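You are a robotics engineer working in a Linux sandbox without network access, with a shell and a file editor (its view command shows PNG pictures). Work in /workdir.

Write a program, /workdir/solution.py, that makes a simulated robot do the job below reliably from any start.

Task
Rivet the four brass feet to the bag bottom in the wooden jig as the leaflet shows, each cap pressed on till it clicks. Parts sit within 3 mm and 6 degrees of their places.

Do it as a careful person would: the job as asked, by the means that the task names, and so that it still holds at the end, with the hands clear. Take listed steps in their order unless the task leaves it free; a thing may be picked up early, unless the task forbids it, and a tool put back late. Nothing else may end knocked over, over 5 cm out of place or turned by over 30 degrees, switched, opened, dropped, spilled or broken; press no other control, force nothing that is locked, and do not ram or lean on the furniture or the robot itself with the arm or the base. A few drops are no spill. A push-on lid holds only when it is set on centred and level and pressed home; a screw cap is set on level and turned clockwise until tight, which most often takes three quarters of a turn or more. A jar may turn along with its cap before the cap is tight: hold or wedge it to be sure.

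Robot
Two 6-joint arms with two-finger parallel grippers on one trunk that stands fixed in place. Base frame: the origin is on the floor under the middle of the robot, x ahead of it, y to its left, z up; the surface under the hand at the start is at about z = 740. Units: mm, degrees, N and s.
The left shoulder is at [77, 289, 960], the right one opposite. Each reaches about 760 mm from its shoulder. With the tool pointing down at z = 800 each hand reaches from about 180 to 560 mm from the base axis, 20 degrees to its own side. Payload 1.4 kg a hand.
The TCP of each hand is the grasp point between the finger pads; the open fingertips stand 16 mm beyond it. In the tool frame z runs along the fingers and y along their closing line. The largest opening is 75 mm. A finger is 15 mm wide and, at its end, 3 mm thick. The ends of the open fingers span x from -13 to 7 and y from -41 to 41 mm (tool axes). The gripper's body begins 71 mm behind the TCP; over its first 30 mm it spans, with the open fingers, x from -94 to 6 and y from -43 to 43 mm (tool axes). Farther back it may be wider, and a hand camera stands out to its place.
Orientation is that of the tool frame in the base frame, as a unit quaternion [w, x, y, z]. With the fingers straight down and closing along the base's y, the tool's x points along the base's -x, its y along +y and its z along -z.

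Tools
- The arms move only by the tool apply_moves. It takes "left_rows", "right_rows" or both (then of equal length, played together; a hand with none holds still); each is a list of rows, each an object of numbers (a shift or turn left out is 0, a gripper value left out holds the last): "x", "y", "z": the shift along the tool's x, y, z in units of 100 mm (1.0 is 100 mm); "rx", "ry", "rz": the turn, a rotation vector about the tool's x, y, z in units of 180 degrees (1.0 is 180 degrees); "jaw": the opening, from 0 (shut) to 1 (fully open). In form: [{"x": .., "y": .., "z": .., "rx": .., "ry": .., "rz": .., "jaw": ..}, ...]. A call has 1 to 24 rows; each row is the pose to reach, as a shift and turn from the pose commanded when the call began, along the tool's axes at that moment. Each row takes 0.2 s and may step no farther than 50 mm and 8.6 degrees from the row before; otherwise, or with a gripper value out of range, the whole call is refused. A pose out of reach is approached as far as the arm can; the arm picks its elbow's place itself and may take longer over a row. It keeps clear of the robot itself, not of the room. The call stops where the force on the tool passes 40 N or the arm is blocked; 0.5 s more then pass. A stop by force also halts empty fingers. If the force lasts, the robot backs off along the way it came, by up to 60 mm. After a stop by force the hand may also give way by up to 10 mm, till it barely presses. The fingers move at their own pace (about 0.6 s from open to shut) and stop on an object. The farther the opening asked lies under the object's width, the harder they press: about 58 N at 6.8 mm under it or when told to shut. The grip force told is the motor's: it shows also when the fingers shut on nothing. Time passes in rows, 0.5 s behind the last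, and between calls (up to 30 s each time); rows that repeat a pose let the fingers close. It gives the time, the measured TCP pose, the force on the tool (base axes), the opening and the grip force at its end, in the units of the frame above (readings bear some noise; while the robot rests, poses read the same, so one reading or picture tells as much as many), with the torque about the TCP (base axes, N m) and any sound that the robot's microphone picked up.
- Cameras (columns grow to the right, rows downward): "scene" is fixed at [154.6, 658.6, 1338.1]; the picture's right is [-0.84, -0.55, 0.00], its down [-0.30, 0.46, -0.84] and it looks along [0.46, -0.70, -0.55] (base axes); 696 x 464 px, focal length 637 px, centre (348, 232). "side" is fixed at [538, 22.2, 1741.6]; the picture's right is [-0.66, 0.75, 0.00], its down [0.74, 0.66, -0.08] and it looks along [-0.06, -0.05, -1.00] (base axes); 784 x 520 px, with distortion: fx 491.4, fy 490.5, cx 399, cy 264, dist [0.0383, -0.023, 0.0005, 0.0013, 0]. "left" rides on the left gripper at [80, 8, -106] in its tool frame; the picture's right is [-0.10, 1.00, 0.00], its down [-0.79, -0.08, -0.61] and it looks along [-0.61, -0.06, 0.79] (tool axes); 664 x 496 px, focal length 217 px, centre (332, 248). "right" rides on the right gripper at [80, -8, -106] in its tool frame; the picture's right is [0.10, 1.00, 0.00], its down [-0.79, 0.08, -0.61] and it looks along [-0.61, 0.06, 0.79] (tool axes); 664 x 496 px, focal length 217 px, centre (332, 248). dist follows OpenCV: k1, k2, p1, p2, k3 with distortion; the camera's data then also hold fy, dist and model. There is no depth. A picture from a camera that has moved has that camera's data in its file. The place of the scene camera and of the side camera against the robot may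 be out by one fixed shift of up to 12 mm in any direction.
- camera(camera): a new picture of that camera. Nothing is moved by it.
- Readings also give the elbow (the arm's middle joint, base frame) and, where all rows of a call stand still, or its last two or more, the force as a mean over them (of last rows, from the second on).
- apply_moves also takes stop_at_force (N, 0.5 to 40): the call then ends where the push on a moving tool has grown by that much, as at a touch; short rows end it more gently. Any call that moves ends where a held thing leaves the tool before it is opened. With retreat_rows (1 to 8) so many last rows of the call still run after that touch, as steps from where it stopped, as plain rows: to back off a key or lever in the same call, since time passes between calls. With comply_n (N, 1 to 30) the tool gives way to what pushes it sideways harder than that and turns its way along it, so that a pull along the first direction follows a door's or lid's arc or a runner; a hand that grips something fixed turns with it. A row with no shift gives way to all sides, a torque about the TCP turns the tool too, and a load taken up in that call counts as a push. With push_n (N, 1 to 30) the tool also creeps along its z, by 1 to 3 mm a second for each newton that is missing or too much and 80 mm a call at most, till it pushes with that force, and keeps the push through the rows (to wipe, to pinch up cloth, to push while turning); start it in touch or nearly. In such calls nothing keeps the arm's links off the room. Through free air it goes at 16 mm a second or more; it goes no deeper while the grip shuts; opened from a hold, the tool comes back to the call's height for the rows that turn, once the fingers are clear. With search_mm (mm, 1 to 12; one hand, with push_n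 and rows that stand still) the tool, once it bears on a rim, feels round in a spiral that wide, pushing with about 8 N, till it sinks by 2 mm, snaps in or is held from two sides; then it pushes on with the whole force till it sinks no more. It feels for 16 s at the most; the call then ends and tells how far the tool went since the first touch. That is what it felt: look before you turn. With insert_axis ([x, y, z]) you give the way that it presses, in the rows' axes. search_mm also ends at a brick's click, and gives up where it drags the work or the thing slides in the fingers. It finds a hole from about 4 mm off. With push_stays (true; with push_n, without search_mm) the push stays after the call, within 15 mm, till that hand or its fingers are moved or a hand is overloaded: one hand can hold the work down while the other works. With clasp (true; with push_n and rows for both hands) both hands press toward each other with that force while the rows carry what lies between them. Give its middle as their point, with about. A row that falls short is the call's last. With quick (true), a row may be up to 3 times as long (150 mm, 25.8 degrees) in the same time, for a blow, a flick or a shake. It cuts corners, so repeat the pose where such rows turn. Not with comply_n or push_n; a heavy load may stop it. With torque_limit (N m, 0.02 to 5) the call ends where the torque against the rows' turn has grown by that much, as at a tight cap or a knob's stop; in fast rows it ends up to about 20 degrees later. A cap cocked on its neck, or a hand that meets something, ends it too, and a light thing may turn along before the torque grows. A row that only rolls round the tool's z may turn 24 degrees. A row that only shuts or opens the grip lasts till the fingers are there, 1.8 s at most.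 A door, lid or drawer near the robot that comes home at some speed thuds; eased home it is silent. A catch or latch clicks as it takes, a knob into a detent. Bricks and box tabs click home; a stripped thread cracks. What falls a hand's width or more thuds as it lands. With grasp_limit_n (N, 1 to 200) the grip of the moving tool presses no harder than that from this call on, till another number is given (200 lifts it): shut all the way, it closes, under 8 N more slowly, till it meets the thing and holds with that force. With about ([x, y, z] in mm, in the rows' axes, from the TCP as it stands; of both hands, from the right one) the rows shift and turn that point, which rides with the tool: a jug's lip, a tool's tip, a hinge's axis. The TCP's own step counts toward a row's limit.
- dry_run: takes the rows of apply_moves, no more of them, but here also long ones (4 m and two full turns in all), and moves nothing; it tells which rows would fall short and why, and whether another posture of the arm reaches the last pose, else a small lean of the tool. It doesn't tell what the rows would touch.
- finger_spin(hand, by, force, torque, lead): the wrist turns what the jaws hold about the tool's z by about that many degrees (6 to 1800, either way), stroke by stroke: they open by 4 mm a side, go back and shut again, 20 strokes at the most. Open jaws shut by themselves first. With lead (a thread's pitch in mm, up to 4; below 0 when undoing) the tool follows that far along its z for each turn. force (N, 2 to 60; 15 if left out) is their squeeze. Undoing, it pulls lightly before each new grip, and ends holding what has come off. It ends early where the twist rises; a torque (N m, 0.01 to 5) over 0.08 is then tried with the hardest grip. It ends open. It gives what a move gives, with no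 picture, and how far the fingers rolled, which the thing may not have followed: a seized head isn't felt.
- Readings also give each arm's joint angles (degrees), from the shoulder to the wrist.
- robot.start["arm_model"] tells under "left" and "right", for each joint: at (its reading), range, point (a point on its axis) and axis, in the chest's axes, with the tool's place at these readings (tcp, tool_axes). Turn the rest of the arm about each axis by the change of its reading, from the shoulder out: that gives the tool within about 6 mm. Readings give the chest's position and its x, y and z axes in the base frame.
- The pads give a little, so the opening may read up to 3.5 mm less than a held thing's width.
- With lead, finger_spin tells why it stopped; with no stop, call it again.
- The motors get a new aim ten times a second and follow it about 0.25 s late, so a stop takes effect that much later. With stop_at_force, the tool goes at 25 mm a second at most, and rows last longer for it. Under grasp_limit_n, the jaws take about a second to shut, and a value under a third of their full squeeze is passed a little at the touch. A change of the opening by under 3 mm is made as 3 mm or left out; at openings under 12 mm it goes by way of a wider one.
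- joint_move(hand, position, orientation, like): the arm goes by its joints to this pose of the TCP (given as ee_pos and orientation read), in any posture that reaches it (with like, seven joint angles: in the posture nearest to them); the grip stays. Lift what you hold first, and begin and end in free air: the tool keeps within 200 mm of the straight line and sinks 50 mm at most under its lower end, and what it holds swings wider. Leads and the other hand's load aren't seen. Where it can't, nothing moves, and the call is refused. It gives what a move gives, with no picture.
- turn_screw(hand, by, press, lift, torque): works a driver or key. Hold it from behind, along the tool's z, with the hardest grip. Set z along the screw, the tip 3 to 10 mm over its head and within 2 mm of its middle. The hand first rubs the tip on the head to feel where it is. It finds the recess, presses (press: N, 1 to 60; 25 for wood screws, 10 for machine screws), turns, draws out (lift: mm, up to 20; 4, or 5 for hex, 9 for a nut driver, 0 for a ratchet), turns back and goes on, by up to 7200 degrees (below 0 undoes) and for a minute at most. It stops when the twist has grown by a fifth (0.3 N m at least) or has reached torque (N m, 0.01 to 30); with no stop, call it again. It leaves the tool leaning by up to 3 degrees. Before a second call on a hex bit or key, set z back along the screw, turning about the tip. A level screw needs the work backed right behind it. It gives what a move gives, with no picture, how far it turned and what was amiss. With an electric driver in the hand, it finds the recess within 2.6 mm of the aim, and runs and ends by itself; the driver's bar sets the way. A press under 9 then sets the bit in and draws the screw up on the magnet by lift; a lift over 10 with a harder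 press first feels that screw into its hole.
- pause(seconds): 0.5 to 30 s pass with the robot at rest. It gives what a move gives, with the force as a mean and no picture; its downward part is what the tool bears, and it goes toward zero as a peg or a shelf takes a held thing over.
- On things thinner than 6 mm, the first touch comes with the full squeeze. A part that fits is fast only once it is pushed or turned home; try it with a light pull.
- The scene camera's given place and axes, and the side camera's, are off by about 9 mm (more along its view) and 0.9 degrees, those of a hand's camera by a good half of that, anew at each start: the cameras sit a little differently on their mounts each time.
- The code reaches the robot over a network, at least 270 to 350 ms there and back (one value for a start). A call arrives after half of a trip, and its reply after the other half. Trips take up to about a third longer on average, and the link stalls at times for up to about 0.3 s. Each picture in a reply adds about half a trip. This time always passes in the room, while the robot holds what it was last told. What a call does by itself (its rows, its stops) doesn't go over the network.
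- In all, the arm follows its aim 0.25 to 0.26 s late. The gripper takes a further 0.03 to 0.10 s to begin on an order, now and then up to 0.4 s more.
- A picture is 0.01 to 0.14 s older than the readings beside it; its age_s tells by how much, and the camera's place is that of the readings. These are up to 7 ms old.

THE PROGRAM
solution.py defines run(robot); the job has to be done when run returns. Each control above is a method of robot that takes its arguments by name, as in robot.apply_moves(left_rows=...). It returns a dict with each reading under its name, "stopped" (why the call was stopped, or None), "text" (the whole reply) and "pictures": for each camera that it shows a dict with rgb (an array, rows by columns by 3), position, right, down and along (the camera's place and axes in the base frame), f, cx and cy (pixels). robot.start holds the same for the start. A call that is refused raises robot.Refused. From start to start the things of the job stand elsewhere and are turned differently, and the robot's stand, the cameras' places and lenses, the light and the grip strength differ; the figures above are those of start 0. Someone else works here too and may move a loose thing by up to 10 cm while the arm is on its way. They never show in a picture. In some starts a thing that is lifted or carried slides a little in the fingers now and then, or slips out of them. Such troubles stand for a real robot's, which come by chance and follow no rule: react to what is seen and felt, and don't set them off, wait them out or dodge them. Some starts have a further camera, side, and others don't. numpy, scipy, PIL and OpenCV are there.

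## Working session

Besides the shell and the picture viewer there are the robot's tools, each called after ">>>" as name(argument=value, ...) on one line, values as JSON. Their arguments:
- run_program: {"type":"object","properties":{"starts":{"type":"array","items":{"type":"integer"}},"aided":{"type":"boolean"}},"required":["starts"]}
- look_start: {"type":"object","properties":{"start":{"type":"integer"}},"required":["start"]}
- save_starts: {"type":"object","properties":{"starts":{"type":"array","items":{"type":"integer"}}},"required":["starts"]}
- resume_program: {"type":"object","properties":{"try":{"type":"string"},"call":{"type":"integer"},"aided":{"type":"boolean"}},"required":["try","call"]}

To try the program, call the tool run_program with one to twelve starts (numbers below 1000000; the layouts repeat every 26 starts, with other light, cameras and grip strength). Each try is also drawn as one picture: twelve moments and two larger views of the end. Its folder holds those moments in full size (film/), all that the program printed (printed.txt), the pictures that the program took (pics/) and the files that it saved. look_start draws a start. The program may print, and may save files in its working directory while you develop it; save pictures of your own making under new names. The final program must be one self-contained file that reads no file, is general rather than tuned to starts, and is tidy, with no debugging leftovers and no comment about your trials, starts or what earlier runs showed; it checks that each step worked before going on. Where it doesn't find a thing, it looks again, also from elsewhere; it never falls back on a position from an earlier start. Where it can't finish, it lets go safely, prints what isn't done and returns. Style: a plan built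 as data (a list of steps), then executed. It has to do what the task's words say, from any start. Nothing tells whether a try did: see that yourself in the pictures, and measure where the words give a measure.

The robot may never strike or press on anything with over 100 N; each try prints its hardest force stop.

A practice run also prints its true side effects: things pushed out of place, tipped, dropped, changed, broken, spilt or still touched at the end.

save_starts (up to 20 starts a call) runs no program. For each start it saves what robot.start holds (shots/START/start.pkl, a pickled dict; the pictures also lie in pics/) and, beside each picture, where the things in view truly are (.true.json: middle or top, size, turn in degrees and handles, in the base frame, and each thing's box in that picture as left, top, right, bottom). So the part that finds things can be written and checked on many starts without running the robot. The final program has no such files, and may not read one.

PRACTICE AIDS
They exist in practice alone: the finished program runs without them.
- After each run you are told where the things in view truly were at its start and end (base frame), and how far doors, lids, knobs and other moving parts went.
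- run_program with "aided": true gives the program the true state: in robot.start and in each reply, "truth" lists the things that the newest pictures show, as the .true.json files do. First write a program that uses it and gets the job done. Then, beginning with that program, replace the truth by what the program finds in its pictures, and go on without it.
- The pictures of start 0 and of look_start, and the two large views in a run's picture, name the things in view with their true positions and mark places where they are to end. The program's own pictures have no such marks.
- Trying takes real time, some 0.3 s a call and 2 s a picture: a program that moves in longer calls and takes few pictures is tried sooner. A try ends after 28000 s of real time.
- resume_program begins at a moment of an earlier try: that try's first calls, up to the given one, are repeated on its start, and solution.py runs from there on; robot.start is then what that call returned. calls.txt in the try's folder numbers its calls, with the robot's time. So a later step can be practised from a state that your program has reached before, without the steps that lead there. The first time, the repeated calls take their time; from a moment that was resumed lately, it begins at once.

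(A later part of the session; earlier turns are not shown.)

```bash
cd /workdir/src && cat things.py gripper.py
```

```text
ANY, DARK, BRIGHT = (0.0, 0.0, 0.0), (-0.33, -0.33, -0.33), (0.33, 0.33, 0.33)
WOOD, RED, BRASS, GOLD = (0.55, 0.0, -1.0), (0.5, -0.9, 0.0), (0.0, 0.4, -0.9), (0.4, 0.3, -0.55)
HOLES = np.array([(x, y, 0.0) for y in (16.0, -16.0) for x in (75.0, -75.0)])


class Slab:
    """An upright prism whose outline is a rounded rectangle or a circle."""

    def __init__(self, length, width, radius, bottom, top, x=0.0, y=0.0):
        self.half, self.radius = np.array([length, width]) / 2, radius
        self.bottom, self.top, self.at = bottom, top, np.array([x, y, 0.0])
        self.outline, self.out = ring(radius, 12 + 2 * int(radius)) if length == 2 * radius else rounded_outline(length, width, radius)
        self.outline = self.outline + self.at

    def distance(self, points):
        flat = np.abs(points[..., :2] - self.at[:2]) - self.half + self.radius
        across = np.linalg.norm(np.maximum(flat, 0), axis=-1) + np.minimum(flat.max(axis=-1), 0) - self.radius
        along = np.maximum(self.bottom - points[..., 2], points[..., 2] - self.top)
        return np.hypot(np.maximum(across, 0), np.maximum(along, 0)) + np.minimum(np.maximum(across, along), 0)

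    def corners(self):
        return np.vstack([self.outline + UP * self.bottom, self.outline + UP * self.top])

    def facing(self, eye):
        """How squarely the wall at each outline point faces the eye."""
        sight = eye - self.outline - UP * self.top
        return np.sum(sight * self.out, axis=1) / np.linalg.norm(sight, axis=1)

    def silhouette(self, eye, tint):
        wall, along = self.facing(eye) > 0, np.cross(UP, self.out)
        top = Edges(self.outline + UP * self.top, along, np.where(wall[:, None], -UP, -self.out), tint)
        bottom = Edges(self.outline + UP * self.bottom, along, np.where(wall[:, None], UP, -self.out), tint)
        return top[wall != (eye[2] > self.top)] + bottom[wall != (eye[2] < self.bottom)]

    def flanks(self, eye, tint):
        """The two lines at which a round slab's wall turns out of sight."""
        range_ = max(np.linalg.norm(eye[:2]), self.radius)
        heights = np.arange(self.bottom + 1.5, self.top - 1.0, 1.5 * np.linalg.norm(eye) / range_)[range_ > 0.4 * abs(eye[2])].ravel()
        outs = [heading(math.degrees(math.atan2(eye[1], eye[0]) + side * math.acos(self.radius / range_))) for side in (1, -1)]
        left, right = (Edges(self.radius * out + np.outer(heights, UP), UP, -out, tint) for out in outs)
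        return left + right


def disc(radius, bottom, top):
    return Slab(2 * radius, 2 * radius, radius, bottom, top)


class Thing:
    """Something on the table: slabs at a pose."""
    slabs = ()

    def __init__(self, pose, slabs=None):
        self.pose = pose
        self.slabs = slabs or self.slabs
        self.hull = np.vstack([slab.corners() for slab in self.slabs])
        self.extent = np.linalg.norm(self.hull, axis=1).max()

    def distance(self, points, pose=None):
        local = (pose or self.pose).inv()(points)
        return np.min([slab.distance(local) for slab in self.slabs], axis=0)

    @property
    def tilt(self):
        return math.degrees(math.acos(np.clip(self.pose.R[2, 2], -1, 1)))


class Jig(Thing):
    """Its origin is the middle of its top."""
    name, height, pocket_radius, pocket_depth = "jig", 16.0, 9.55, 5.35
    slabs = (Slab(219.2, 74.55, 5.0, -15.4, -0.25),)

    def edges(self, eye):
        slab = self.slabs[0]
        sight = eye - slab.outline
        slant = np.degrees(np.arctan2(np.sum(sight * slab.out, axis=1), sight[:, 2]))
        edges = level_edges(slab.outline + 0.75 * slab.out + 0.5 * UP, -slab.out, WOOD)[(slant < -3.0) & (slant > -58.0)]
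        edges = edges + Edges(slab.outline + UP * slab.bottom, np.cross(UP, slab.out), UP, WOOD)[slant > 12.0]
        edges = edges + level_edges(slab.outline + UP * slab.top, -slab.out, BRIGHT)[slab.facing(eye) > 0.3]
        for hole in HOLES:
            rim, out = ring(self.pocket_radius, 24, hole)
            floor = level_edges(rim - UP * self.pocket_depth, -out, BRIGHT)
            edges = edges + level_edges(rim, out, BRIGHT) + floor[np.sum((eye - rim) * out, axis=1) < -0.5 * eye[2]]
        return edges


class Plate(Thing):
    """Its origin is the middle of its underside."""
    turns, squeeze = (0.0, 180.0), 15.0

    def edges(self, eye):
        edges = self.outline_edges(eye)
        for hole in HOLES:
            edges = edges + level_edges(*ring(3.6, 10, hole + UP * self.height), self.hole_tint)
        return edges


class Panel(Plate):
    name, width, height, hole_tint = "red panel", 57.6, 3.0, (0.6, 0.0, 0.0)
    approach, release, seat_height, entry = 75.0, 68.0, 9.0, 15.0
    slabs = (Slab(199.4, 57.2, 12.3, 0.0, height),)

    def outline_edges(self, eye):
        return self.slabs[0].silhouette(eye, RED)


class Stiffener(Plate):
    name, width, height, hole_tint = "stiffener", 49.6, 4.0, ANY
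    approach, release, seat_height, entry = 68.0, 60.0, 12.0, 12.0
    slabs = (Slab(183.2, 49.4, 7.0, 0.0, height),)

    def outline_edges(self, eye):
        slab = self.slabs[0]
        top, facing = slab.outline + UP * self.height, slab.facing(eye)
        return level_edges(top, -slab.out, BRIGHT)[facing > 0.25] + level_edges(top, -slab.out, ANY)[facing < 0.05]


class Rest(Thing):
    """The two rails and the bar that carry the plates; its origin is the middle of its top."""
    name, width, height = "rest", 10.0, 0.0
    approach, release, squeeze, turns = 28.0, 22.0, 40.0, (0.0, 180.0)
    slabs = (Slab(width, 150.0, 1.0, -14.0, 0.0, x=-45.0), Slab(width, 150.0, 1.0, -14.0, 0.0, x=45.0), Slab(90.0, 10.0, 1.0, -14.0, -8.0))

    def edges(self, eye):
        return self.slabs[0].silhouette(eye, WOOD) + self.slabs[1].silhouette(eye, WOOD)

    def carries(self, thing):
        return isinstance(thing, Plate) and bool(np.all(np.abs(self.pose.inv()(thing.pose.p)) < (45.0, 75.0, 3.0)))


class Part(Thing):
    """A small round part; the fingertips take it at pinch_height."""
    turns = range(-180, 180, 15)


class Foot(Part):
    """Its origin is the middle of its sole."""
    name, width, shoulder, height = "foot", 6.0, 14.0, 29.0
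    approach, release, squeeze, pinch_height, seat_height, entry = 26.0, 18.0, 30.0, 18.0, -Jig.pocket_depth, Jig.pocket_depth
    slabs = (disc(9.0, 0.0, shoulder), disc(3.0, shoulder, height))
    sole, shaft = disc(8.6, 1.2, shoulder), disc(2.9, shoulder, height - 2.0)

    def edges(self, eye):
        body, post = self.slabs
        rays = unit(eye) * np.arange(1.5, 30.0, 2.0)[:, None]
        edges = Edges(self.sole.outline + UP * self.sole.bottom, np.cross(UP, self.sole.out), UP, BRASS)[self.sole.facing(eye) > 0.3]
        if eye[2] > self.shoulder:
            edges = edges + level_edges(body.outline + UP * self.shoulder, -body.out, GOLD)
        edges = edges + body.flanks(eye, BRASS)
        edges = edges[post.distance(edges.points[:, None] + rays).min(axis=1) > 0.7]
        shaft = self.shaft.flanks(eye, BRASS)
        return edges + shaft[body.distance(shaft.points[:, None] + np.vstack([rays, -rays])).min(axis=1) > 0.7]


class Cap(Part):
    """Its origin is the middle of its mouth."""
    name, width, height = "cap", 16.0, 12.0
    approach, release, squeeze, pinch_height, seat_height, entry = 30.0, 24.0, 40.0, 2.0, 16.0, 8.0
    slabs = (disc(7.9, 0.2, 9.5), disc(6.0, 9.5, height + 0.1))

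    def edges(self, eye):
        body, crown = self.slabs
        facing = body.facing(eye)
        edges = body.flanks(eye, ANY) + level_edges(body.outline + UP * body.top, -body.out, ANY)[facing > -0.25]
        edges = edges + level_edges(body.outline + UP * body.bottom, -body.out, ANY)[(facing > 0.3) | (eye[2] < 0.0)]
        return edges + level_edges(crown.outline + UP * crown.top, -crown.out, ANY)[np.full(len(crown.out), eye[2] > self.height)]


def unhidden(points, eye, things):
    """Which points have none of these things at them or in front of them."""
    clear = np.ones(len(points), bool)
    sight = eye - points
    sight /= np.linalg.norm(sight, axis=1, keepdims=True)
    for thing in things:
        ahead = np.maximum(np.sum((thing.pose.p - points) * sight, axis=1), 0.0)
        near = clear & (np.linalg.norm(points + ahead[:, None] * sight - thing.pose.p, axis=1) < thing.extent + 2.0)
        depth = np.full(near.sum(), 1.0)
        for _ in range(12 if near.any() else 0):
            gap = thing.distance(points[near] + depth[:, None] * sight[near])
            clear[near] &= gap > np.minimum(0.25 * depth - 0.5, 1.0)
            depth += np.maximum(gap, 1.0)
    return clear


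def visible_edges(view, thing, others, pose=None):
    """The edges of a thing that the view shows, in the thing's own frame."""
    pose = pose or thing.pose
    edges = thing.edges(pose.inv()(view.pose.p))
    edges = edges[view.sees(view.project(pose(edges.points)))]
    return edges[unhidden(pose(edges.points), view.pose.p, [other for other in others if other is not thing])]


def fit_thing(views, thing, base, others, sigma, reaches, start=None):
    """The pose near base at which the thing's edges lie on those of the views, the share met and how many there were."""
    count = [0]

    def sights(x):
        pose = base.moved(x[:3], x[3:])
        seen = [(view, visible_edges(view, thing, others, pose)) for view in views]
        count[0] = sum(len(edges) for _, edges in seen)
        return [(view, edges.placed(pose), lambda y, v=view, e=edges: v.project(base.moved(y[:3], y[3:])(e.points)))
                for view, edges in seen]

    x, _, share = fit_edges(sights, sigma, reaches, start)
    return base.moved(x[:3], x[3:]), share, count[0]


def shift_scores(view, thing, pose, shifts, blur=0.8):
    """How well the view shows the thing's edges at each of these shifts of a pose (0 to 1)."""
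    edges = thing.edges(pose.inv()(view.pose.p)).placed(pose)
    edges = edges[::1 + len(edges) // 100]
    return view.edge_scores(view.project(edges.points + shifts[:, None]), edges.in_picture(view)[1], edges.tint, blur)


def best_pose(views, thing, poses, shifts, blur=0.8):
    """Of these poses, each with these shifts, the one at which the views show the thing best, and how well."""
    scores = np.array([np.mean([shift_scores(view, thing, pose, shifts, blur) for view in views], axis=0) for pose in poses])
    k, j = np.unravel_index(scores.argmax(), scores.shape)
    return poses[k].moved(shifts[j]), float(scores[k, j])


def grid(reach, step, axes=np.eye(3)[:2]):
    """Shifts over a disc of the plane of two axes."""
    ticks = np.arange(-int(reach / step), int(reach / step) + 1) * step
    plane = np.stack(np.meshgrid(ticks, ticks), axis=-1).reshape(-1, 2)
    return plane[np.linalg.norm(plane, axis=1) <= reach] @ axes
FULL_OPENING = 75.0
FINGER_FRONT, FINGER_TIP = 6.2, 16.0
FINGER_Z = np.array([16.0, 13.5, 8.0, 0.0, -9.0, -16.0, -24.0, -32.0, -42.0, -62.0])
FINGER_THICK = np.array([2.8, 3.4, 4.6, 6.1, 7.7, 10.4, 13.7, 17.1, 21.3, 22.0])
FINGER_BACK = np.array([-5.0, -8.0, -13.6, -21.4, -29.2, -35.4, -42.4, -49.1, -58.5, -80.0])


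def finger_profile(z, values):
    return np.interp(-np.asarray(z, float), -FINGER_Z, values)


def box_points(low, high, step):
    ticks = [np.linspace(a, b, 2 + int((b - a) / step)) for a, b in zip(low, high)]
    points = np.stack(np.meshgrid(*ticks), axis=-1).reshape(-1, 3)
    return points[np.any((points == low) | (points == high), axis=1)]


def finger_points():
    """Points on a finger whose pad lies in the plane y = 0."""
    points = []
    for z in np.concatenate([np.arange(16.0, -20.0, -3.0), np.arange(-20.0, -63.0, -6.0)]):
        back, thick = finger_profile(z, FINGER_BACK), finger_profile(z, FINGER_THICK)
        for share in np.linspace(0.0, 1.0, int(min((FINGER_FRONT - back) / 3.0, 8.0)) + 1):
            x = FINGER_FRONT + share * (back - FINGER_FRONT)
            points += [(x, 0.0, z), (x, thick + share * (3.0 - thick) * 0.7, z)]
        points += [(FINGER_FRONT, y, z) for y in np.arange(4.0, thick - 2.0, 4.0)]
    return np.array(points)


FINGER = finger_points()
HEEL = box_points((-100.0, 0.0, -72.0), (FINGER_FRONT, 22.0, -62.0), 12.0)
PALM = box_points((-94.0, -43.0, -101.0), (6.0, 43.0, -71.0), 12.0)
RACK = box_points((-10.0, -38.0, -71.0), (6.0, 38.0, -54.0), 12.0)
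MOTOR = np.vstack([ring(33.0, 16, (-44.0, 0.0, z))[0] for z in (-101.0, -130.0, -160.0, -200.0)])
CAMERA_BOOM = np.vstack([np.array([92.0, 0.0, -122.0]) + box_points((-1.0,) * 3, (1.0,) * 3, 1.0) @ rot([0, 1, 0], 38.0) * 13.0,
                         np.linspace((0.0, 0.0, -140.0), (80.0, 0.0, -120.0), 8)])


def gripper_solids(opening):
    """The gripper as convex sets of points in the tool frame."""
    apart = np.array([0.0, opening / 2, 0.0])
    moving = (FINGER[FINGER[:, 2] >= -11.0], FINGER[FINGER[:, 2] <= -11.0], HEEL)
    return [(part + apart) * (1.0, side, 1.0) for part in moving for side in (1.0, -1.0)] + [RACK, PALM, MOTOR]


def gripper_points(opening):
    return np.vstack(gripper_solids(opening) + [CAMERA_BOOM])


def finger_edges(opening):
    """The fingers' outline as the hand's camera sees it."""
    def front(z):
        return np.column_stack([np.full(len(z), 6.0), opening / 2 + finger_profile(z, FINGER_THICK), z])

    def back(z):
        return np.column_stack([finger_profile(z, FINGER_BACK), opening / 2 + np.interp(-z, (-11, 0, 32), (0.23, 0.66, 2.42)), z])

    edges = Edges([(6.4, opening / 2 + y, FINGER_TIP) for y in (0.8, 1.0, 1.2)], (0, 1, 0), -UP, DARK)
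    for line, z, inward in ((front, np.linspace(13, -41, 36), -1.0), (back, np.linspace(10, -31, 20), 1.0)):
        edges = edges + Edges(line(z), line(z - 0.3) - line(z + 0.3), (0.0, inward, 0.0), DARK)
    return edges + edges.placed(Pose(R=np.diag([1.0, -1.0, 1.0])))


def fit_mount(picture, given, opening):
    """Where the camera sits on the gripper, from the open fingers in its picture: pose, covariance and share of edges met."""
    view, edges = View(picture), finger_edges(opening)
    view.image = 60.0 * np.log(view.image + 15.0)

    def sights(x):
        view.pose = given.moved(x[:3], x[3:])
        return [(view, edges, lambda y: view.project(edges.points, given.moved(y[:3], y[3:])))]

    fits = []
    for depth in (-16.0, -8.0, 0.0, 8.0, 16.0):
        view.pose = given.moved(depth * given.R[:, 2])
        shifts = grid(16.0, 0.6, given.R.T[:2])
        scores = view.edge_scores(view.project(edges.points + shifts[:, None]), edges.in_picture(view)[1], edges.tint)
        start = np.concatenate([depth * given.R[:, 2] - shifts[scores.argmax()], np.zeros(3)])
        fits.append(fit_edges(sights, (5.0, 5.0, 5.0, 0.4, 0.4, 0.4), (6, 4, 3, 2), start))
    x, covariance, share = max(fits, key=lambda fit: fit[2])
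    return given.moved(x[:3], x[3:]), covariance, share
```

```bash
cd /workdir/src && cat arm.py bench.py
```

```text
class Trouble(Exception):
    """A step that cannot be done as things stand."""


def gravity_torques(hand, q):
    """Roughly what the arm's weight asks of each joint, in N m."""
    shoulder, elbow, wrist, knuckle, _, R = arm_points(hand, q)
    centres = np.array([(shoulder + elbow) / 2, (elbow + wrist) / 2, (wrist + knuckle) / 2, knuckle + 52.0 * R[:, 2]])
    weights = 0.0098 * np.array([1.4, 1.0, 0.45, 0.95])
    out, across = heading(-SIDE[hand] * q[0]), heading(90.0 - SIDE[hand] * q[0])
    pitching = [weights[k:] @ (centres[k:] - joint) @ out for k, joint in enumerate((shoulder, elbow, wrist))]
    rolling = SIDE[hand] * weights[3] * ((centres[3] - knuckle) @ across) * (knuckle[2] - wrist[2]) / WRIST
    return np.array([0.0, *pitching, rolling, 0.0])


class Calibration:
    """How the true arm and its camera differ from what is read: a Kalman filter fed by pictures of known things.

    Each joint has an offset, a sag under its load, play, a gain error and a passing wobble;
    the arm's base is shifted and tilted, and the camera sits off its place."""
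    JOINTS, WOBBLE, MOUNT, BASE = slice(0, 30), slice(24, 30), slice(30, 36), slice(36, 42)
    WOBBLE_SPREAD = np.array([0.05, 0.04, 0.04, 0.06, 0.07, 0.05])
    PICTURE_NOISE = np.diag([0.3, 0.3, 0.3, 0.04, 0.04, 0.04]) ** 2

    def __init__(self, hand, mount, mount_covariance):
        self.hand, self.mount = hand, mount
        usual = [(0,) * 6, (0, 0, 0, 0.6, 0.7, 0), (-0.07, 0, 0, 0, 0, 0), (0, 0, -0.3, 0, 0, 0), (0,) * 6, (0,) * 6, (0, 0, 0, 0, -1.0, 0)]
        spread = [(2.5,) * 6, (0, 0.08, 0.2, 0.4, 0.7, 0), (0.04, 0, 0, 0.03, 0.05, 0.03), (0.15, 0, 0.25, 0, 0, 0),
                  self.WOBBLE_SPREAD, (0,) * 6, (30.0, 30.0, 2.0, 0.4, 0.6, 0)]
        self.usual, self.prior = np.ravel(usual).astype(float), np.diag(np.ravel(spread) ** 2)
        self.prior[self.MOUNT, self.MOUNT] = mount_covariance
        self.forget()

    def forget(self):
        self.x, self.P, self.last_q = self.usual.copy(), self.prior.copy(), None

    def causes(self, q, way):
        """What each joint's errors are in proportion to; way is the direction in which the joint last turned."""
        return np.array([np.ones(6), gravity_torques(self.hand, q), way * np.ones(6), np.radians(q - (0, 60, 70, 20, 90, 0)), np.ones(6)])

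    def base(self, x):
        """The true placement of the arm that the readings take to stand at its place."""
        at = arm_base(self.hand)
        return Pose(at).moved(*np.split(x[self.BASE], 2)) @ Pose(-at)

    def bent(self, q, causes, x):
        return self.base(x) @ Pose(*forward(self.hand, q + np.sum(causes * x[self.JOINTS].reshape(5, 6), axis=0)))

    def tool(self, q, way):
        return self.bent(q, self.causes(q, way), self.x)

    def joints(self, pose, way=0.0):
        """The joint readings at which the tool is truly at this pose, or None."""
        pose = self.base(self.x).inv() @ pose
        q = true = inverse(self.hand, pose.p, pose.R)
        for _ in range(0 if true is None else 2):
            q = true - np.sum(self.causes(q, way) * self.x[self.JOINTS].reshape(5, 6), axis=0)
        return q

    @property
    def camera_in_tool(self):
        return self.mount.moved(*np.split(self.x[self.MOUNT], 2))

    def eye(self, q, way):
        return self.tool(q, way) @ self.camera_in_tool

    def camera(self, q, way, x):
        """The camera's pose for the parameters x, and its derivatives by them."""
        causes = self.causes(q, way)

        def pose(y):
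            return self.bent(q, causes, y) @ self.mount.moved(*np.split(y[self.MOUNT], 2))

        here = pose(x)
        return here, np.column_stack([here.offset_to(pose(x + 0.01 * e)) / 0.01 for e in np.eye(len(x))])

    def arrive(self, q):
        """Forgets the passing part of the error as far as the arm has moved."""
        keep = np.ones(len(self.x))
        keep[self.WOBBLE] = 0.0 if self.last_q is None else math.exp(-np.linalg.norm(q - self.last_q) / 25.0)
        self.x, self.P, self.last_q = self.x * keep, self.P * np.outer(keep, keep), q
        self.P[self.WOBBLE, self.WOBBLE] += np.diag((1 - keep[self.WOBBLE] ** 2) * self.WOBBLE_SPREAD ** 2)

    def expect(self, q, way):
        """The camera's expected pose and its covariance."""
        self.arrive(q)
        pose, H = self.camera(q, way, self.x)
        return pose, H @ self.P @ H.T + self.PICTURE_NOISE

    def learn(self, q, way, pose, covariance):
        """Takes in a measured camera pose."""
        self.arrive(q)
        x = self.x
        for _ in range(3):
            here, H = self.camera(q, way, x)
            gain = self.P @ H.T @ np.linalg.inv(H @ self.P @ H.T + self.PICTURE_NOISE + covariance)
            x = self.x + gain @ (here.offset_to(pose) + H @ (x - self.x))
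        rest = np.eye(len(x)) - gain @ H
        self.x, self.P = x, rest @ self.P @ rest.T + gain @ (self.PICTURE_NOISE + covariance) @ gain.T


class Arm:
    """One arm, moved in true poses of its TCP.  Its elbow is kept well bent, as a straight one swings."""
    LAG = np.array([0.12, 0.33, 0.15, 0.12, 0.18, 0.15])
    STEADY_ELBOW = 34.0

    def __init__(self, robot, hand):
        self.robot, self.hand = robot, hand
        self.q, self.way = None, np.zeros(6)
        self.load, self.grip = None, None
        self.read(robot.start)
        self.aim, self.jaw = self.reading, FULL_OPENING
        picture = robot.start["pictures"][hand]
        self.given_mount = self.reading.inv() @ View(picture).given
        mount, covariance, _ = fit_mount(picture, self.given_mount, self.opening)
        self.calibration = Calibration(hand, mount, covariance)

    def read(self, reply):
        self.reply = reply
        turn = Rotation.from_quat(np.roll(reply[f"{self.hand}_orientation"], -1))
        self.opening, self.force = reply[f"{self.hand}_grip_width"], np.array(reply[f"{self.hand}_ft_force"])
        self.track(Pose(reply[f"{self.hand}_ee_pos"], turn.as_matrix()), np.delete(reply[f"{self.hand}_joint angles"], 2))

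    def track(self, reading, coarse):
        """Takes the joint angles from a reading of the TCP, which is finer than theirs."""
        fine = inverse(self.hand, reading.p, reading.R)
        q = fine if fine is not None and np.abs(fine - coarse).max() < 3.0 else coarse
        if self.q is not None:
            self.way = np.clip(self.way + (q - self.q) / 0.25, -1.0, 1.0)
        self.reading, self.q = reading, q
        if self.load:
            self.load.pose = self.tool @ self.grip

    @property
    def tool(self):
        return self.calibration.tool(self.q, self.way)

    def joints(self, pose, spare=0.0):
        """The joint readings for a true pose; None where the arm can't take it with some degrees to spare."""
        q = self.calibration.joints(pose)
        if q is None or np.any(q < JOINT_LOW + spare / 2) or np.any(q > JOINT_HIGH - spare / 2):
            return None
        return q if q[2] > self.STEADY_ELBOW + spare else None

    def play(self, path, **options):
        """Commands these joint angles, one to a row."""
        poses = [Pose(*forward(self.hand, q)) for q in path]
        for first in range(0, len(poses), 24):
            back, part = self.aim.inv(), poses[first:first + 24]
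            rows = [dict(zip(("x", "y", "z", "rx", "ry", "rz"), map(float, [*step.p / 100, *rotvec(step.R) / 180])),
                         jaw=self.jaw / FULL_OPENING) for step in (back @ pose for pose in part)]
            self.read(self.robot.apply_moves(**{f"{self.hand}_rows": rows}, **options))
            self.aim = part[-1]
            if self.reply["stopped"] or "push_n" in options:
                self.aim = self.reading
                break
        return self.reply["stopped"]

    @property
    def aimed_joints(self):
        q = inverse(self.hand, self.aim.p, self.aim.R)
        return self.q if q is None else q

    def between(self, start, end, pace):
        """Joint angles after start up to end, the TCP stepping about pace at most."""
        a, b = (Pose(*forward(self.hand, q)) for q in (start, end))
        offset = a.offset_to(b)
        count = math.ceil(max(np.linalg.norm(offset[:3]) / pace, np.linalg.norm(offset[3:]) / 6.0, np.abs(end - start).max() / 5.0, 1e-6))
        return list(np.linspace(start, end, count + 1)[1:])

    def follow(self, waypoints, pace=25.0, **options):
        """Goes through these joint readings, leading each joint by what its friction will keep back."""
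        path, aimed, at = [], self.aimed_joints, self.q
        for q in waypoints:
            path += self.between(aimed, q + np.clip((q - at) / 0.15, -1.0, 1.0) * self.LAG, pace)
            aimed, at = path[-1], q
        return self.play(path + path[-1:], **options)

    def glide(self, goal, pace=15.0, **options):
        """Takes the TCP to a pose in a straight line."""
        here = self.tool
        offset = here.offset_to(goal)
        count = math.ceil(max(np.linalg.norm(offset[:3]) / pace, np.linalg.norm(offset[3:]) / 5.0, 1e-6))
        way = self.calibration.joints(goal)
        way = self.way if way is None else np.clip(self.way + (way - self.q) / 0.25, -1.0, 1.0)
        line = [self.calibration.joints(here.moved(*np.split(offset * k / count, 2)), way) for k in range(1, count + 1)]
        if any(q is None for q in line):
            raise Trouble(f"the {self.hand} arm does not reach")
        return self.follow(line, 1.5 * pace, **options)

    def settle(self, goal, tolerance, tries=5):
        """Nudges the TCP till it is within a tolerance of the pose; height counts for less."""
        for _ in range(tries):
            if np.linalg.norm((self.tool.p - goal.p) * (1.0, 1.0, 0.5)) < tolerance:
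                return
            self.glide(goal, 5.0)

    def set_jaw(self, opening, **options):
        self.jaw = float(np.clip(opening, 0.0, FULL_OPENING))
        self.play([self.q] * 3, **options)

    def photograph(self):
        """A picture from the hand, with the camera where it is expected."""
        view = View(self.robot.camera(camera=self.hand)["pictures"][self.hand])
        self.track(view.given @ self.given_mount.inv(), self.q)
        view.hidden = view.outline_mask(gripper_solids(self.opening), 2, self.calibration.camera_in_tool)
        view.posture = (self.q, self.way)
        view.pose = self.calibration.eye(*view.posture)
        return view.balance()
REST_Z = TABLE_Z + 14.0
CELL = 2.0
MAP = np.stack(np.meshgrid(np.arange(210.0, 830.0, CELL), np.arange(-540.0, 540.0, CELL), [TABLE_Z + 7.0], indexing="ij"), axis=-1)[:, :, 0]


def lying(shift, turn=1e-3):
    """The spread of the pose of a thing that lies flat at a known height."""
    return shift, shift, 1e-3, 1e-3, 1e-3, turn


def find_flat(views, thing, near, others, reach, turn):
    """Looks for a long flat thing within reach and turn of a pose; gives its pose, the share of edges met and their number."""
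    poses = [near.moved(turn=UP * angle) for angle in np.arange(-turn, turn + 0.1, 4.0)]
    rough, _ = best_pose(views, thing, poses, grid(reach, 3.0), 2.0)
    return fit_thing(views, thing, rough, others, lying(5.0, 4.0), (6, 4, 3, 2))


def from_above(view, things=()):
    """The view's colours on the map of the table, and where it shows the table well."""
    uv = view.project(MAP)
    sight = view.pose.p - MAP
    distance = np.linalg.norm(sight, axis=2)
    seen = view.sees(uv) & (sight[..., 2] > 0.45 * distance) & (distance < 520.0)
    covered = view.outline_mask([thing.pose(slab.corners()) for thing in things for slab in thing.slabs], 3)
    return view.sample(uv), seen & (view.sample(uv, covered) == 0)


def patches(mask, least_area):
    """The map points of each large patch of a mask."""
    mask = cv2.morphologyEx(mask.astype(np.uint8), cv2.MORPH_OPEN, np.ones((3, 3), np.uint8))
    mask = cv2.morphologyEx(cv2.morphologyEx(mask, cv2.MORPH_CLOSE, np.ones((7, 7), np.uint8)), cv2.MORPH_OPEN, np.ones((11, 11), np.uint8))
    count, labels, stats, _ = cv2.connectedComponentsWithStats(mask)
    return [MAP[labels == k] for k in range(1, count) if stats[k, cv2.CC_STAT_AREA] * CELL ** 2 > least_area]


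def leaflet_behind(points):
    """A standing sheet that leans back from the near edge of a white patch."""
    ys = np.unique(points[:, 1])
    xs = np.array([points[points[:, 1] == y, 0].min() for y in ys])
    half = len(ys) // 2
    slope = np.clip(np.median((xs[half:2 * half] - xs[:half]) / (ys[half:2 * half] - ys[:half])), -0.2, 0.2)
    x0 = np.median(xs - slope * ys)
    along = ys[xs - slope * ys - x0 < 12.0]
    y = (along.min() + along.max()) / 2
    R = rot(UP, -math.degrees(math.atan(slope))) @ rot([0, 1, 0], 25.0)
    return Thing(Pose((x0 + slope * y, y, TABLE_Z + 3.0), R), (Slab(40.0, np.ptp(along) + 10.0, 1.0, 0.0, 300.0, x=20.0),))


def block_at(points):
    """A low wooden block over a patch, with room for whatever stands on it."""
    (x, y), (length, width), angle = cv2.minAreaRect(points[:, :2].astype(np.float32))
    inner = Slab(max(length - 46.0, 10.0), max(width - 46.0, 10.0), 4.0, 0.0, 42.0)
    return Thing(flat_pose(x, y, TABLE_Z, angle), (Slab(length, width, 4.0, 0.0, 13.0), inner))


def odd_spots(views, things):
    """Places where something small stands out from the bare table, the plainest first, each with how brassy it is."""
    odd, brass, count = np.zeros((3,) + MAP.shape[:2], np.float32)
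    for view in views:
        colours, seen = from_above(view, things)
        weight = seen.astype(np.float32)
        filler = cv2.blur(colours * weight[..., None], (31, 31)) / (cv2.blur(weight, (31, 31))[..., None] + 1e-3)
        colours = np.where(seen[..., None], colours, filler)
        table = cv2.medianBlur(np.clip(colours, 0, 255).astype(np.uint8), 13).astype(np.float32)
        weight *= (np.ptp(table, axis=2) < 25.0) & (np.abs(table.mean(axis=2) - GREY) < 55.0)
        odd += weight * np.minimum(np.abs(colours - table).max(axis=2), 40.0)
        brass += weight * (colours[..., 1] - colours[..., 2]) / (colours.sum(axis=2) + 30.0)
        count += weight
    odd, brass = (cv2.GaussianBlur(total / np.maximum(count, 1.0), (0, 0), 2.5) for total in (odd, brass))
    peaks = (odd == cv2.dilate(odd, np.ones((11, 11), np.uint8))) & (odd > 6.0)
    return [(MAP[peaks][k], brass[peaks][k], odd[peaks][k]) for k in np.argsort(-odd[peaks])[:20]]


def best_views(views, point, things, most):
    """The views that show a point from nearest and steepest."""
    around = point + ring(12.0, 6)[0]
    views = [view for view in views if view.sees(view.project(around)).all() and unhidden(around, view.pose.p, things).sum() > 3]
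    return sorted(views, key=lambda view: np.sum((view.pose.p - point) ** 2) / (view.pose.p[2] - TABLE_Z))[:most]


class Bench:
    """What is known of the things on the table, in a frame tied to the jig."""

    def __init__(self):
        self.jig = self.panel = self.stiffener = self.rest = None
        self.feet, self.caps, self.leaflets, self.blocks = [], [], [], []

    @property
    def things(self):
        return [thing for thing in (self.jig, self.panel, self.stiffener, self.rest) if thing] + self.feet + self.caps + self.leaflets + self.blocks

    def find_jig(self, view, near):
        """Places the jig where this view has it, which fixes the frame."""
        jig = Jig(flat_pose(near[0], near[1], TABLE_Z + Jig.height, -90.0))
        fits = []
        for place in [jig.pose.moved((0.0, y, 0.0)) for y in (0.0, 150.0, -150.0)]:
            jig.pose = find_flat([view], jig, place, [], 130.0, 8.0)[0]
            fits.append((*self.fit_camera(view, np.diag([10.0, 10.0, 10.0, 3.0, 3.0, 3.0]) ** 2, jig)[2:], jig.pose))
        share, _, jig.pose = max(fits, key=lambda fit: fit[0] * min(fit[1], 200))
        self.jig = jig if share > 0.8 else None

    def fit_camera(self, view, covariance, jig):
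        """The shift and turn of the camera that lay the jig's edges on the picture's; their covariance, the share met and their number."""
        base, count = view.pose, [0]

        def sights(x):
            view.pose = base.moved(x[:3], x[3:])
            edges = visible_edges(view, jig, self.things).placed(jig.pose)
            count[0] = len(edges)
            return [(view, edges, lambda y: view.project(edges.points, base.moved(y[:3], y[3:])))]

        sight = jig.pose.p - base.p
        axes = np.linalg.svd(sight[None])[2]
        seeming_shift = axes @ np.hstack([-np.eye(3), -np.cross(np.eye(3), sight).T * math.pi / 180])
        spread = seeming_shift @ covariance @ seeming_shift.T
        doubt = math.sqrt(np.linalg.eigvalsh(spread).max())
        fits = [(*fit_edges(sights, covariance, (4, 3, 2, 2) if doubt < 3.0 else (5, 4, 4, 3, 3, 2, 2, 2)), count[0])]
        for depth in (0.0, 1.2, -1.2, 2.4, -2.4):
            if max(fit[2] for fit in fits) > 0.93 or doubt < 3.0 or (depth and spread[0, 0] < 25.0):
                break
            view.pose, along = base, depth * math.sqrt(spread[0, 0]) * axes[0]
            shifts = along + grid(3.5 * doubt, max(1.0, doubt / 8), axes[1:])
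            shift = shifts[shift_scores(view, jig, jig.pose, shifts, 2.0 if doubt > 4.0 else 0.8).argmax()]
            start = covariance @ seeming_shift.T @ np.linalg.solve(spread, axes @ shift)
            fits.append((*fit_edges(sights, covariance, (8, 6, 6, 4, 4, 3, 3, 2, 2, 2), start), count[0]))
        view.pose = base
        return max(fits, key=lambda fit: fit[2])

    def sight_jig(self, view, doubt):
        """The camera's pose and its covariance from the jig in the picture alone, or None; doubt bounds the search."""
        x, covariance, share, count = self.fit_camera(view, doubt, self.jig)
        if share < 0.8 or count < 40:
            return None
        alone = np.linalg.inv(np.linalg.inv(covariance) - 0.97 * np.linalg.inv(doubt))
        return view.pose.moved(*np.split(alone @ np.linalg.solve(covariance, x), 2)), alone

    def anchor(self, arm, view):
        """Lets the arm's calibration learn from the jig where the view shows it, and sets the view's camera accordingly."""
        view.pose, doubt = arm.calibration.expect(*view.posture)
        sighting = self.sight_jig(view, 3.0 * doubt)
        view.anchored = sighting is not None
        if view.anchored:
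            arm.calibration.learn(*view.posture, *sighting)
            view.pose = arm.calibration.eye(*view.posture)

    def calibrate(self, arm, views):
        """Goes over an arm's views together, so that no early misfit stays."""
        for _ in range(2):
            for view in views:
                view.pose = arm.calibration.eye(*view.posture)
            sightings = [self.sight_jig(view, np.diag([5.0, 5.0, 5.0, 1.0, 1.0, 1.0]) ** 2) for view in views]
            arm.calibration.forget()
            for view, sighting in zip(views, sightings):
                if sighting:
                    arm.calibration.learn(*view.posture, *sighting)
        for view in views:
            view.pose = arm.calibration.eye(*view.posture)

    def look(self, arm, anchored=True):
        view = arm.photograph()
        if self.jig and anchored:
            self.anchor(arm, view)
        if arm.load:
            arm.load.pose = arm.tool @ arm.grip
        return view

    def find_plates(self, views):
        """Finds the panel, the stiffener behind it and the rest that they lie on."""
        near = self.jig.pose.moved((100.0, 0.0, REST_Z - self.jig.pose.p[2]))
        plates = []
        for kind, reach, turn in ((Panel, 160.0, 12.0), (Stiffener, 40.0, 4.0)):
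            plate = kind(near)
            for _ in range(2):
                chosen = best_views(views, plate.pose.p, [], 4)
                if not chosen:
                    return
                plate.pose, share, count = find_flat(chosen, plate, plate.pose, [self.jig] + plates, reach, turn)
                reach, turn = 12.0, 4.0
            if share < 0.5:
                return
            plates.append(plate)
            near = plate.pose @ Pose((0.0, 87.0, 0.0))
        self.panel, self.stiffener = plates
        self.rest = Rest(self.panel.pose @ Pose((0.0, 45.0, 0.0)))

    def find_scenery(self, views):
        """Notes the leaflets and the wooden blocks that are not part of the job."""
        layers = [np.ma.masked_array(colours, np.repeat(~seen[..., None], 3, axis=2)) for colours, seen in map(from_above, views)]
        colours = np.ma.median(np.ma.stack(layers), axis=0).filled(0.0)
        level, warmth = colours.mean(axis=2), (colours[..., 0] - colours[..., 2]) / (colours.sum(axis=2) + 10.0)
        behind = MAP[..., 0] > self.jig.pose.p[0] + 130.0
        table = np.ma.median(np.ma.masked_array(level, behind | (np.abs(warmth) > 0.04) | (level == 0)), axis=0).filled(GREY)
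        free = np.min([thing.distance(MAP) for thing in (self.jig, self.panel, self.rest)], axis=0) > 20.0
        self.leaflets = [leaflet_behind(points) for points in patches(behind & (level > 1.33 * table) & (warmth < 0.05), 2000.0)]
        blocks = [block_at(points) for points in patches(free & (warmth > 0.05), 4000.0)]
        self.blocks = [block for block in blocks if all(sheet.pose.inv()(block.pose.p)[0] < -20.0 for sheet in self.leaflets)]

    def find_parts(self, views):
        """Adds the feet and caps that these views show standing on the table, the plainest first, up to four of each."""
        found = []
        for spot, brass, _ in odd_spots(views, self.things):
            part = (Foot if brass > 0.06 else Cap)(flat_pose(spot[0], spot[1], TABLE_Z))
            chosen = best_views(views, spot, self.things, 4)
            if chosen and self.in_work_area(spot):
                rough, score = best_pose(chosen, part, [part.pose], grid(14.0, 1.0))
                part.pose = fit_thing(chosen, part, rough, self.things, lying(2.0), (2, 2))[0]
                found.append((score, part))
        for score, part in sorted(found, key=lambda find: -find[0]):
            kind = self.feet if isinstance(part, Foot) else self.caps
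            if score > 0.4 and len(kind) < len(HOLES) and clearance(part.pose.p[None] + 6.0 * UP, self.things) > 5.0:
                kind.append(part)

    def in_work_area(self, point):
        """Whether a point is clear of the other kit and on the jig's side of it."""
        middle = self.jig.pose.p[1]
        return all(block.distance(point) > 10.0 and (point[1] - middle) / (block.pose.p[1] - middle) < 1.0 for block in self.blocks)
```

```bash
cd /workdir && ls; cat mk.sh; cd src; cat kin.py vis.py
```

```text
__pycache__
cal1.pkl
cal1.py
cal2.pkl
cal2.py
cal3.py
cal4.pkl
cal4.py
cal5.py
common.py
dev.py
e1.py
e2.py
e3.py
e4.py
e5.py
ed.py
fing.pkl
fing.py
lay.py
ld.py
meas.py
mk.sh
mo.py
pics
reach.py
replay.py
runs
shots
solution.py
src
start0
sv.py
t1.py
t10.pkl
t10.py
t10b.pkl
t11.py
t12.py
t13.py
t14.py
t15.py
t16.py
t17.py
t18.py
t19.py
t2.py
t20.py
t21.py
t22.py
t23.py
t24.py
t25.py
t26.py
t27.py
t28.py
t29.py
t3.pkl
t3.py
t30.py
t31.py
t32.py
t4.py
t5.py
t6.py
t7.py
t8.pkl
t8.py
t9.py
v
#!/bin/bash
# usage: mk.sh extra modules...
cd /workdir; (for m in kin vis things gripper arm bench reach holds hands ${JOB-job} "$@"; do cat src/$m.py; echo; echo; done) | sed -e :a -e '/^\n*$/{$d;N;ba' -e '}' > solution.py; python -m py_compile solution.py && wc -l solution.py
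import math

import cv2
import numpy as np
from scipy.spatial.transform import Rotation

UP = np.array([0.0, 0.0, 1.0])
SIDE = {"left": 1.0, "right": -1.0}
SHOULDER_Z, SHOULDER_OUT, UPPER_ARM, FOREARM, FOREARM_BEND, WRIST = 960.0, 20.0, 264.0, 252.23, 13.76, 74.0
WRIST_TO_TCP = np.array([44.0, 0.0, 166.3])
JOINT_LOW = np.array([-148.0, -88.0, 2.0, -88.0, 2.0, -118.0])
JOINT_HIGH = np.array([173.0, 118.0, 175.0, 88.0, 178.0, 118.0])


def unit(v):
    v = np.asarray(v, float)
    return v / np.linalg.norm(v)


def from_rotvec(v):
    return cv2.Rodrigues(np.radians(np.asarray(v, float)))[0]


def rotvec(R):
    return np.degrees(Rotation.from_matrix(R).as_rotvec())


def rot(axis, degrees):
    return from_rotvec(unit(axis) * degrees)


def heading(degrees):
    return np.array([math.cos(math.radians(degrees)), math.sin(math.radians(degrees)), 0.0])


def arm_base(hand):
    return np.array([60.0, 300.0 * SIDE[hand], SHOULDER_Z])


def arm_points(hand, q):
    """Shoulder, elbow, the two wrist points, the TCP and the tool's axes at joint angles q."""
    s = SIDE[hand]
    out = heading(-s * q[0])
    across = np.array([-out[1], out[0], 0.0])

    def link(angle):
        return math.sin(math.radians(angle)) * out + math.cos(math.radians(angle)) * UP

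    shoulder = arm_base(hand) + SHOULDER_OUT * out
    elbow = shoulder + UPPER_ARM * link(q[1])
    wrist = elbow + FOREARM * link(q[1] + q[2] - FOREARM_BEND)
    along, swing = link(q[1] + q[2] + q[3]), link(q[1] + q[2] + q[3] - 90.0)
    R = rot(s * swing, q[4] - 90.0) @ np.column_stack([-swing, across, along]) @ rot(UP, -s * q[5])
    knuckle = wrist + WRIST * along
    return shoulder, elbow, wrist, knuckle, knuckle + R @ WRIST_TO_TCP, R


def forward(hand, q):
    return arm_points(hand, q)[4:]


def inverse(hand, p, R):
    """Joint angles for a TCP pose (elbow up), or None where it is out of reach."""
    s = SIDE[hand]
    v = p - R @ WRIST_TO_TCP - arm_base(hand)
    azimuth = math.degrees(math.atan2(v[1], v[0]))
    out = heading(azimuth)
    across = np.array([-out[1], out[0], 0.0])
    z = R[:, 2]
    pitch = math.atan2(z @ out, z[2]) % (2 * math.pi)
    r = v @ out - SHOULDER_OUT - WRIST * math.sin(pitch)
    h = v[2] - WRIST * math.cos(pitch)
    c = (r * r + h * h - UPPER_ARM ** 2 - FOREARM ** 2) / (2 * UPPER_ARM * FOREARM)
    if abs(c) > 1:
        return None
    bend = math.acos(c)
    q1 = math.degrees(math.atan2(r, h) - math.atan2(FOREARM * math.sin(bend), UPPER_ARM + FOREARM * c))
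    q2 = math.degrees(bend) + FOREARM_BEND
    q4 = 90.0 + s * math.degrees(math.asin(np.clip(z @ across, -1, 1)))
    swing = -math.cos(pitch) * out + math.sin(pitch) * UP
    q5 = -s * math.degrees(math.atan2(swing @ R[:, 1], -swing @ R[:, 0]))
    return np.array([-s * azimuth, q1, q2, math.degrees(pitch) - q1 - q2, q4, q5])


def tool_axes(yaw, lean=0.0, roll=0.0):
    """Tool looking along the heading yaw, its tip leant ahead by lean and to the left by roll."""
    return rot(UP, yaw) @ rot([1, 0, 0], roll) @ rot([0, 1, 0], -lean) @ np.diag([-1.0, 1.0, -1.0])
TABLE_Z = 740.0
GREY = 110.0
EDGE_NOISE = 1.6


class Pose:
    """A rigid placement: rotation R and position p."""

    def __init__(self, p=(0.0, 0.0, 0.0), R=None):
        self.p = np.array(p, float)
        self.R = np.eye(3) if R is None else np.array(R, float)

    def __matmul__(self, other):
        return Pose(self.p + self.R @ other.p, self.R @ other.R)

    def __call__(self, points):
        return np.asarray(points, float) @ self.R.T + self.p

    def inv(self):
        return Pose(-self.R.T @ self.p, self.R.T)

    def moved(self, shift=(0.0, 0.0, 0.0), turn=None):
        """Shifted, and turned about its own origin, along the outer axes."""
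        return Pose(self.p + shift, self.R if turn is None else from_rotvec(turn) @ self.R)

    def offset_to(self, other):
        return np.concatenate([other.p - self.p, rotvec(other.R @ self.R.T)])

    @property
    def yaw(self):
        return math.degrees(math.atan2(self.R[1, 0], self.R[0, 0]))


def flat_pose(x, y, z, yaw=0.0):
    return Pose((x, y, z), rot(UP, yaw))


class View:
    """A picture with its camera; its colours are scaled so that the table is a neutral grey."""

    def __init__(self, picture, pose=None):
        self.image = np.asarray(picture["rgb"], np.float32)
        self.given = Pose(picture["position"], Rotation.from_matrix(
            np.column_stack([picture["right"], picture["down"], picture["along"]])).as_matrix())
        self.pose = pose or self.given
        self.f = np.array([picture["f"], picture.get("fy", picture["f"])], float)
        self.centre = np.array([picture["cx"] - 0.5, picture["cy"] - 0.5])
        self.dist = np.array(picture["dist"], float) if "dist" in picture else None
        self.hidden = np.zeros(self.image.shape[:2], np.uint8)
        self.slopes = {}

    def balance(self):
        xs, ys = np.meshgrid(np.arange(260.0, 700.0, 8.0), np.arange(-450.0, 330.0, 8.0))
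        uv = self.project(np.column_stack([xs.ravel(), ys.ravel(), np.full(xs.size, TABLE_Z)]))
        uv = uv[self.sees(uv)]
        colours = self.sample(uv) if len(uv) > 50 else self.image.reshape(-1, 3)[::50]
        level = colours.mean(axis=1)
        colours = colours[(np.ptp(colours, axis=1) < 0.35 * level) & (level > 0.7 * np.median(level))]
        if len(colours):
            self.image = self.image * (GREY / np.median(colours, axis=0)).astype(np.float32)
        return self

    def project(self, points, pose=None):
        pose = pose or self.pose
        v = (np.asarray(points, float) - pose.p) @ pose.R
        xy = np.clip(v[..., :2] / np.maximum(v[..., 2:], 1e-3), -20, 20)
        if self.dist is not None:
            k1, k2, p1, p2, k3 = self.dist
            x, y = xy[..., 0], xy[..., 1]
            r2 = x * x + y * y
            gain = np.where(r2 < 1.5, 1 + r2 * (k1 + r2 * (k2 + r2 * k3)), 2.0)
            xy = np.stack([x * gain + 2 * p1 * x * y + p2 * (r2 + 2 * x * x),
                           y * gain + p1 * (r2 + 2 * y * y) + 2 * p2 * x * y], axis=-1)
        return xy * self.f + self.centre

    def sees(self, uv, margin=2):
        h, w = self.hidden.shape
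        u, v = np.rint(uv[..., 0]).astype(int), np.rint(uv[..., 1]).astype(int)
        inside = (u >= margin) & (u < w - margin) & (v >= margin) & (v < h - margin)
        return inside & (self.hidden[np.clip(v, 0, h - 1), np.clip(u, 0, w - 1)] == 0)

    def sample(self, uv, image=None):
        image = self.image if image is None else image
        grid = np.asarray(uv, np.float32)
        grid = grid[:, None] if grid.ndim == 2 else grid
        out = cv2.remap(image, grid[..., 0], grid[..., 1], cv2.INTER_LINEAR, borderMode=cv2.BORDER_REPLICATE)
        return out[:, 0] if np.ndim(uv) == 2 else out

    def edge_scores(self, uv, normal, tint, blur=0.8):
        """For each row of pixels, how well edges with these normals show there (0 to 1)."""
        if blur not in self.slopes:
            smooth = cv2.GaussianBlur(self.image, (0, 0), blur)
            self.slopes[blur] = [np.ascontiguousarray(np.gradient(smooth, axis=axis)) for axis in (1, 0)]
        right, down = (self.sample(uv, slope) for slope in self.slopes[blur])
        across = right * normal[:, :1] + down * normal[:, 1:]
        along = right * normal[:, 1:] - down * normal[:, :1]
        tinted = np.sum(across * tint, axis=2) - np.abs(np.sum(along * tint, axis=2))
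        plain = np.sqrt(np.mean(across ** 2, axis=2)) - np.sqrt(np.mean(along ** 2, axis=2))
        strength = np.where(tint.any(axis=1), tinted, plain) * self.sees(uv)
        return np.mean(np.tanh(np.maximum(strength * (1.0 + blur) / 9.0, -0.3)), axis=1)

    def outline_mask(self, solids, grow=2, pose=None):
        """The pixels covered by the convex hulls of these sets of points."""
        pose = pose or self.pose
        mask = np.zeros_like(self.hidden)
        for points in solids:
            points = points[(points - pose.p) @ pose.R[:, 2] > 5.0]
            if len(points) > 2:
                cv2.fillConvexPoly(mask, cv2.convexHull(np.rint(self.project(points, pose)).astype(np.int32)), 1)
        return cv2.dilate(mask, np.ones((2 * grow + 1,) * 2, np.uint8)) if grow else mask


class Edges:
    """Points on a thing's edges in its own frame, each with a neighbour along the edge and a point on the thing's side of it.

    tint weighs red, green and blue so that the thing stands out; a zero tint takes any contrast."""

    def __init__(self, points, along, inward, tint):
        self.points = np.asarray(points, float).reshape(-1, 3)
        self.along = np.broadcast_to(np.asarray(along, float), self.points.shape)
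        self.inward = np.broadcast_to(np.asarray(inward, float), self.points.shape)
        self.tint = np.broadcast_to(np.asarray(tint, float), self.points.shape)

    def __len__(self):
        return len(self.points)

    def __getitem__(self, keep):
        return Edges(self.points[keep], self.along[keep], self.inward[keep], self.tint[keep])

    def __add__(self, other):
        return Edges(*(np.vstack([getattr(self, k), getattr(other, k)]) for k in ("points", "along", "inward", "tint")))

    def placed(self, pose):
        return Edges(pose(self.points), self.along @ pose.R.T, self.inward @ pose.R.T, self.tint)

    def in_picture(self, view):
        """Pixels of the points, and unit normals that point into the thing."""
        uv = view.project(self.points)
        along = view.project(self.points + 0.1 * self.along) - uv
        normal = along[:, ::-1] * [-1.0, 1.0] / np.maximum(np.linalg.norm(along, axis=1, keepdims=True), 1e-9)
        side = np.sum(normal * (view.project(self.points + 0.1 * self.inward) - uv), axis=1, keepdims=True)
        return uv, normal * np.where(side < 0, -1.0, 1.0)


def edge_strength(view, uv, normal, tint, steps):
    """The contrast across each edge at these pixel offsets along its normal."""
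    lines = uv[:, None] + steps[None, :, None] * normal[:, None]
    sideways = normal[:, None, ::-1] * [-0.8, 0.8]
    change = sum(view.sample(lines + 0.7 * normal[:, None] + k * sideways)
                 - view.sample(lines - 0.7 * normal[:, None] + k * sideways) for k in (-1, 0, 1)) / 3
    tinted = np.einsum("nkc,nc->nk", change, tint)
    return np.where(tint.any(axis=1, keepdims=True), tinted, np.sqrt(np.mean(change ** 2, axis=2)))


def match_edges(view, edges, reach, floor=3.0):
    """For each edge point: pixel, normal, offset to the picture's edge and a weight (0 where there is none)."""
    uv, normal = edges.in_picture(view)
    steps = np.arange(-reach - 0.5, reach + 0.51, 0.5)
    strength = edge_strength(view, uv, normal, edges.tint, steps)
    middle = strength[:, 1:-1]
    peaks = np.where((middle >= strength[:, :-2]) & (middle > strength[:, 2:]), middle, 0.0)
    best = np.argmax(peaks * np.exp(-0.5 * (steps[1:-1] / reach) ** 2), axis=1)
    rows = np.arange(len(uv))
    before, top, after = (strength[rows, best + k] for k in range(3))
    offset = steps[best + 1] + 0.25 * (before - after) / np.minimum(before - 2 * top + after, -1e-6)
    weight = np.clip((peaks[rows, best] - floor) / (2 * floor), 0.0, 1.0)
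    return uv, normal, np.where(weight > 0, offset, 0.0), weight


def fit_edges(sights, sigma, reaches, start=None):
    """Adjusts parameters (prior: zero, with spread sigma) till modelled edges lie on the pictures' edges.

    sights(x) gives a list of (view, edges, pixels): the visible edges for the parameters x, and a
    function that gives their pixels for parameters near x.  Returns the parameters, their
    covariance and the share of edge points that were met."""
    sigma = np.asarray(sigma, float)
    root = np.diag(1 / sigma) if sigma.ndim == 1 else np.linalg.cholesky(np.linalg.inv(sigma)).T
    n = len(root)
    x = np.zeros(n) if start is None else np.array(start, float)
    information, share = root.T @ root, 0.0
    for reach in reaches:
        slopes, offsets, weights = [], [], []
        for view, edges, pixels in sights(x):
            if len(edges):
                uv, normal, offset, weight = match_edges(view, edges, reach)
                slopes.append(np.column_stack([np.sum((pixels(x + 0.01 * e) - uv) * normal, axis=1) / 0.01 for e in np.eye(n)]))
                offsets.append(offset)
                weights.append(weight)
        if not slopes:
            return x, np.linalg.inv(root.T @ root), 0.0
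        J, offset, weight = np.vstack(slopes), np.concatenate(offsets), np.concatenate(weights)
        step = np.zeros(n)
        for scale in np.geomspace(reach, max(0.5, reach / 5), 6):
            w = weight / (1 + ((offset - J @ step) / scale) ** 2) ** 2 / EDGE_NOISE ** 2
            information = J.T @ (J * w[:, None]) + root.T @ root
            step = np.linalg.solve(information, J.T @ (w * offset) - root.T @ root @ x)
        x = x + step
        share = float(np.mean((weight > 0) & (np.abs(offset - J @ step) < 1.0)))
    return x, np.linalg.inv(information), share


def ring(radius, count, centre=(0.0, 0.0, 0.0)):
    """Points of a level circle, and its outward normals."""
    a = np.linspace(0, 2 * np.pi, count, endpoint=False)
    out = np.column_stack([np.cos(a), np.sin(a), np.zeros(count)])
    return centre + radius * out, out


def rounded_outline(length, width, radius, step=3.0):
    """Points round a level rectangle with rounded corners, and its outward normals."""
    a, b = length / 2 - radius, width / 2 - radius
    points, normals = [], []
    for s in (1.0, -1.0):
        for x in np.linspace(-a, a, int(2 * a / step)):
            points.append((x, s * width / 2, 0.0))
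            normals.append((0.0, s, 0.0))
        for y in np.linspace(-b, b, int(3 * b / step)):
            points.append((s * length / 2, y, 0.0))
            normals.append((s, 0.0, 0.0))
    for out in (heading(angle) for angle in range(15, 360, 30)):
        points.append(np.sign(out) * [a, b, 0.0] + radius * out)
        normals.append(out)
    return np.array(points), np.array(normals)


def level_edges(points, inward, tint):
    return Edges(points, np.cross(UP, inward), inward, tint)
```

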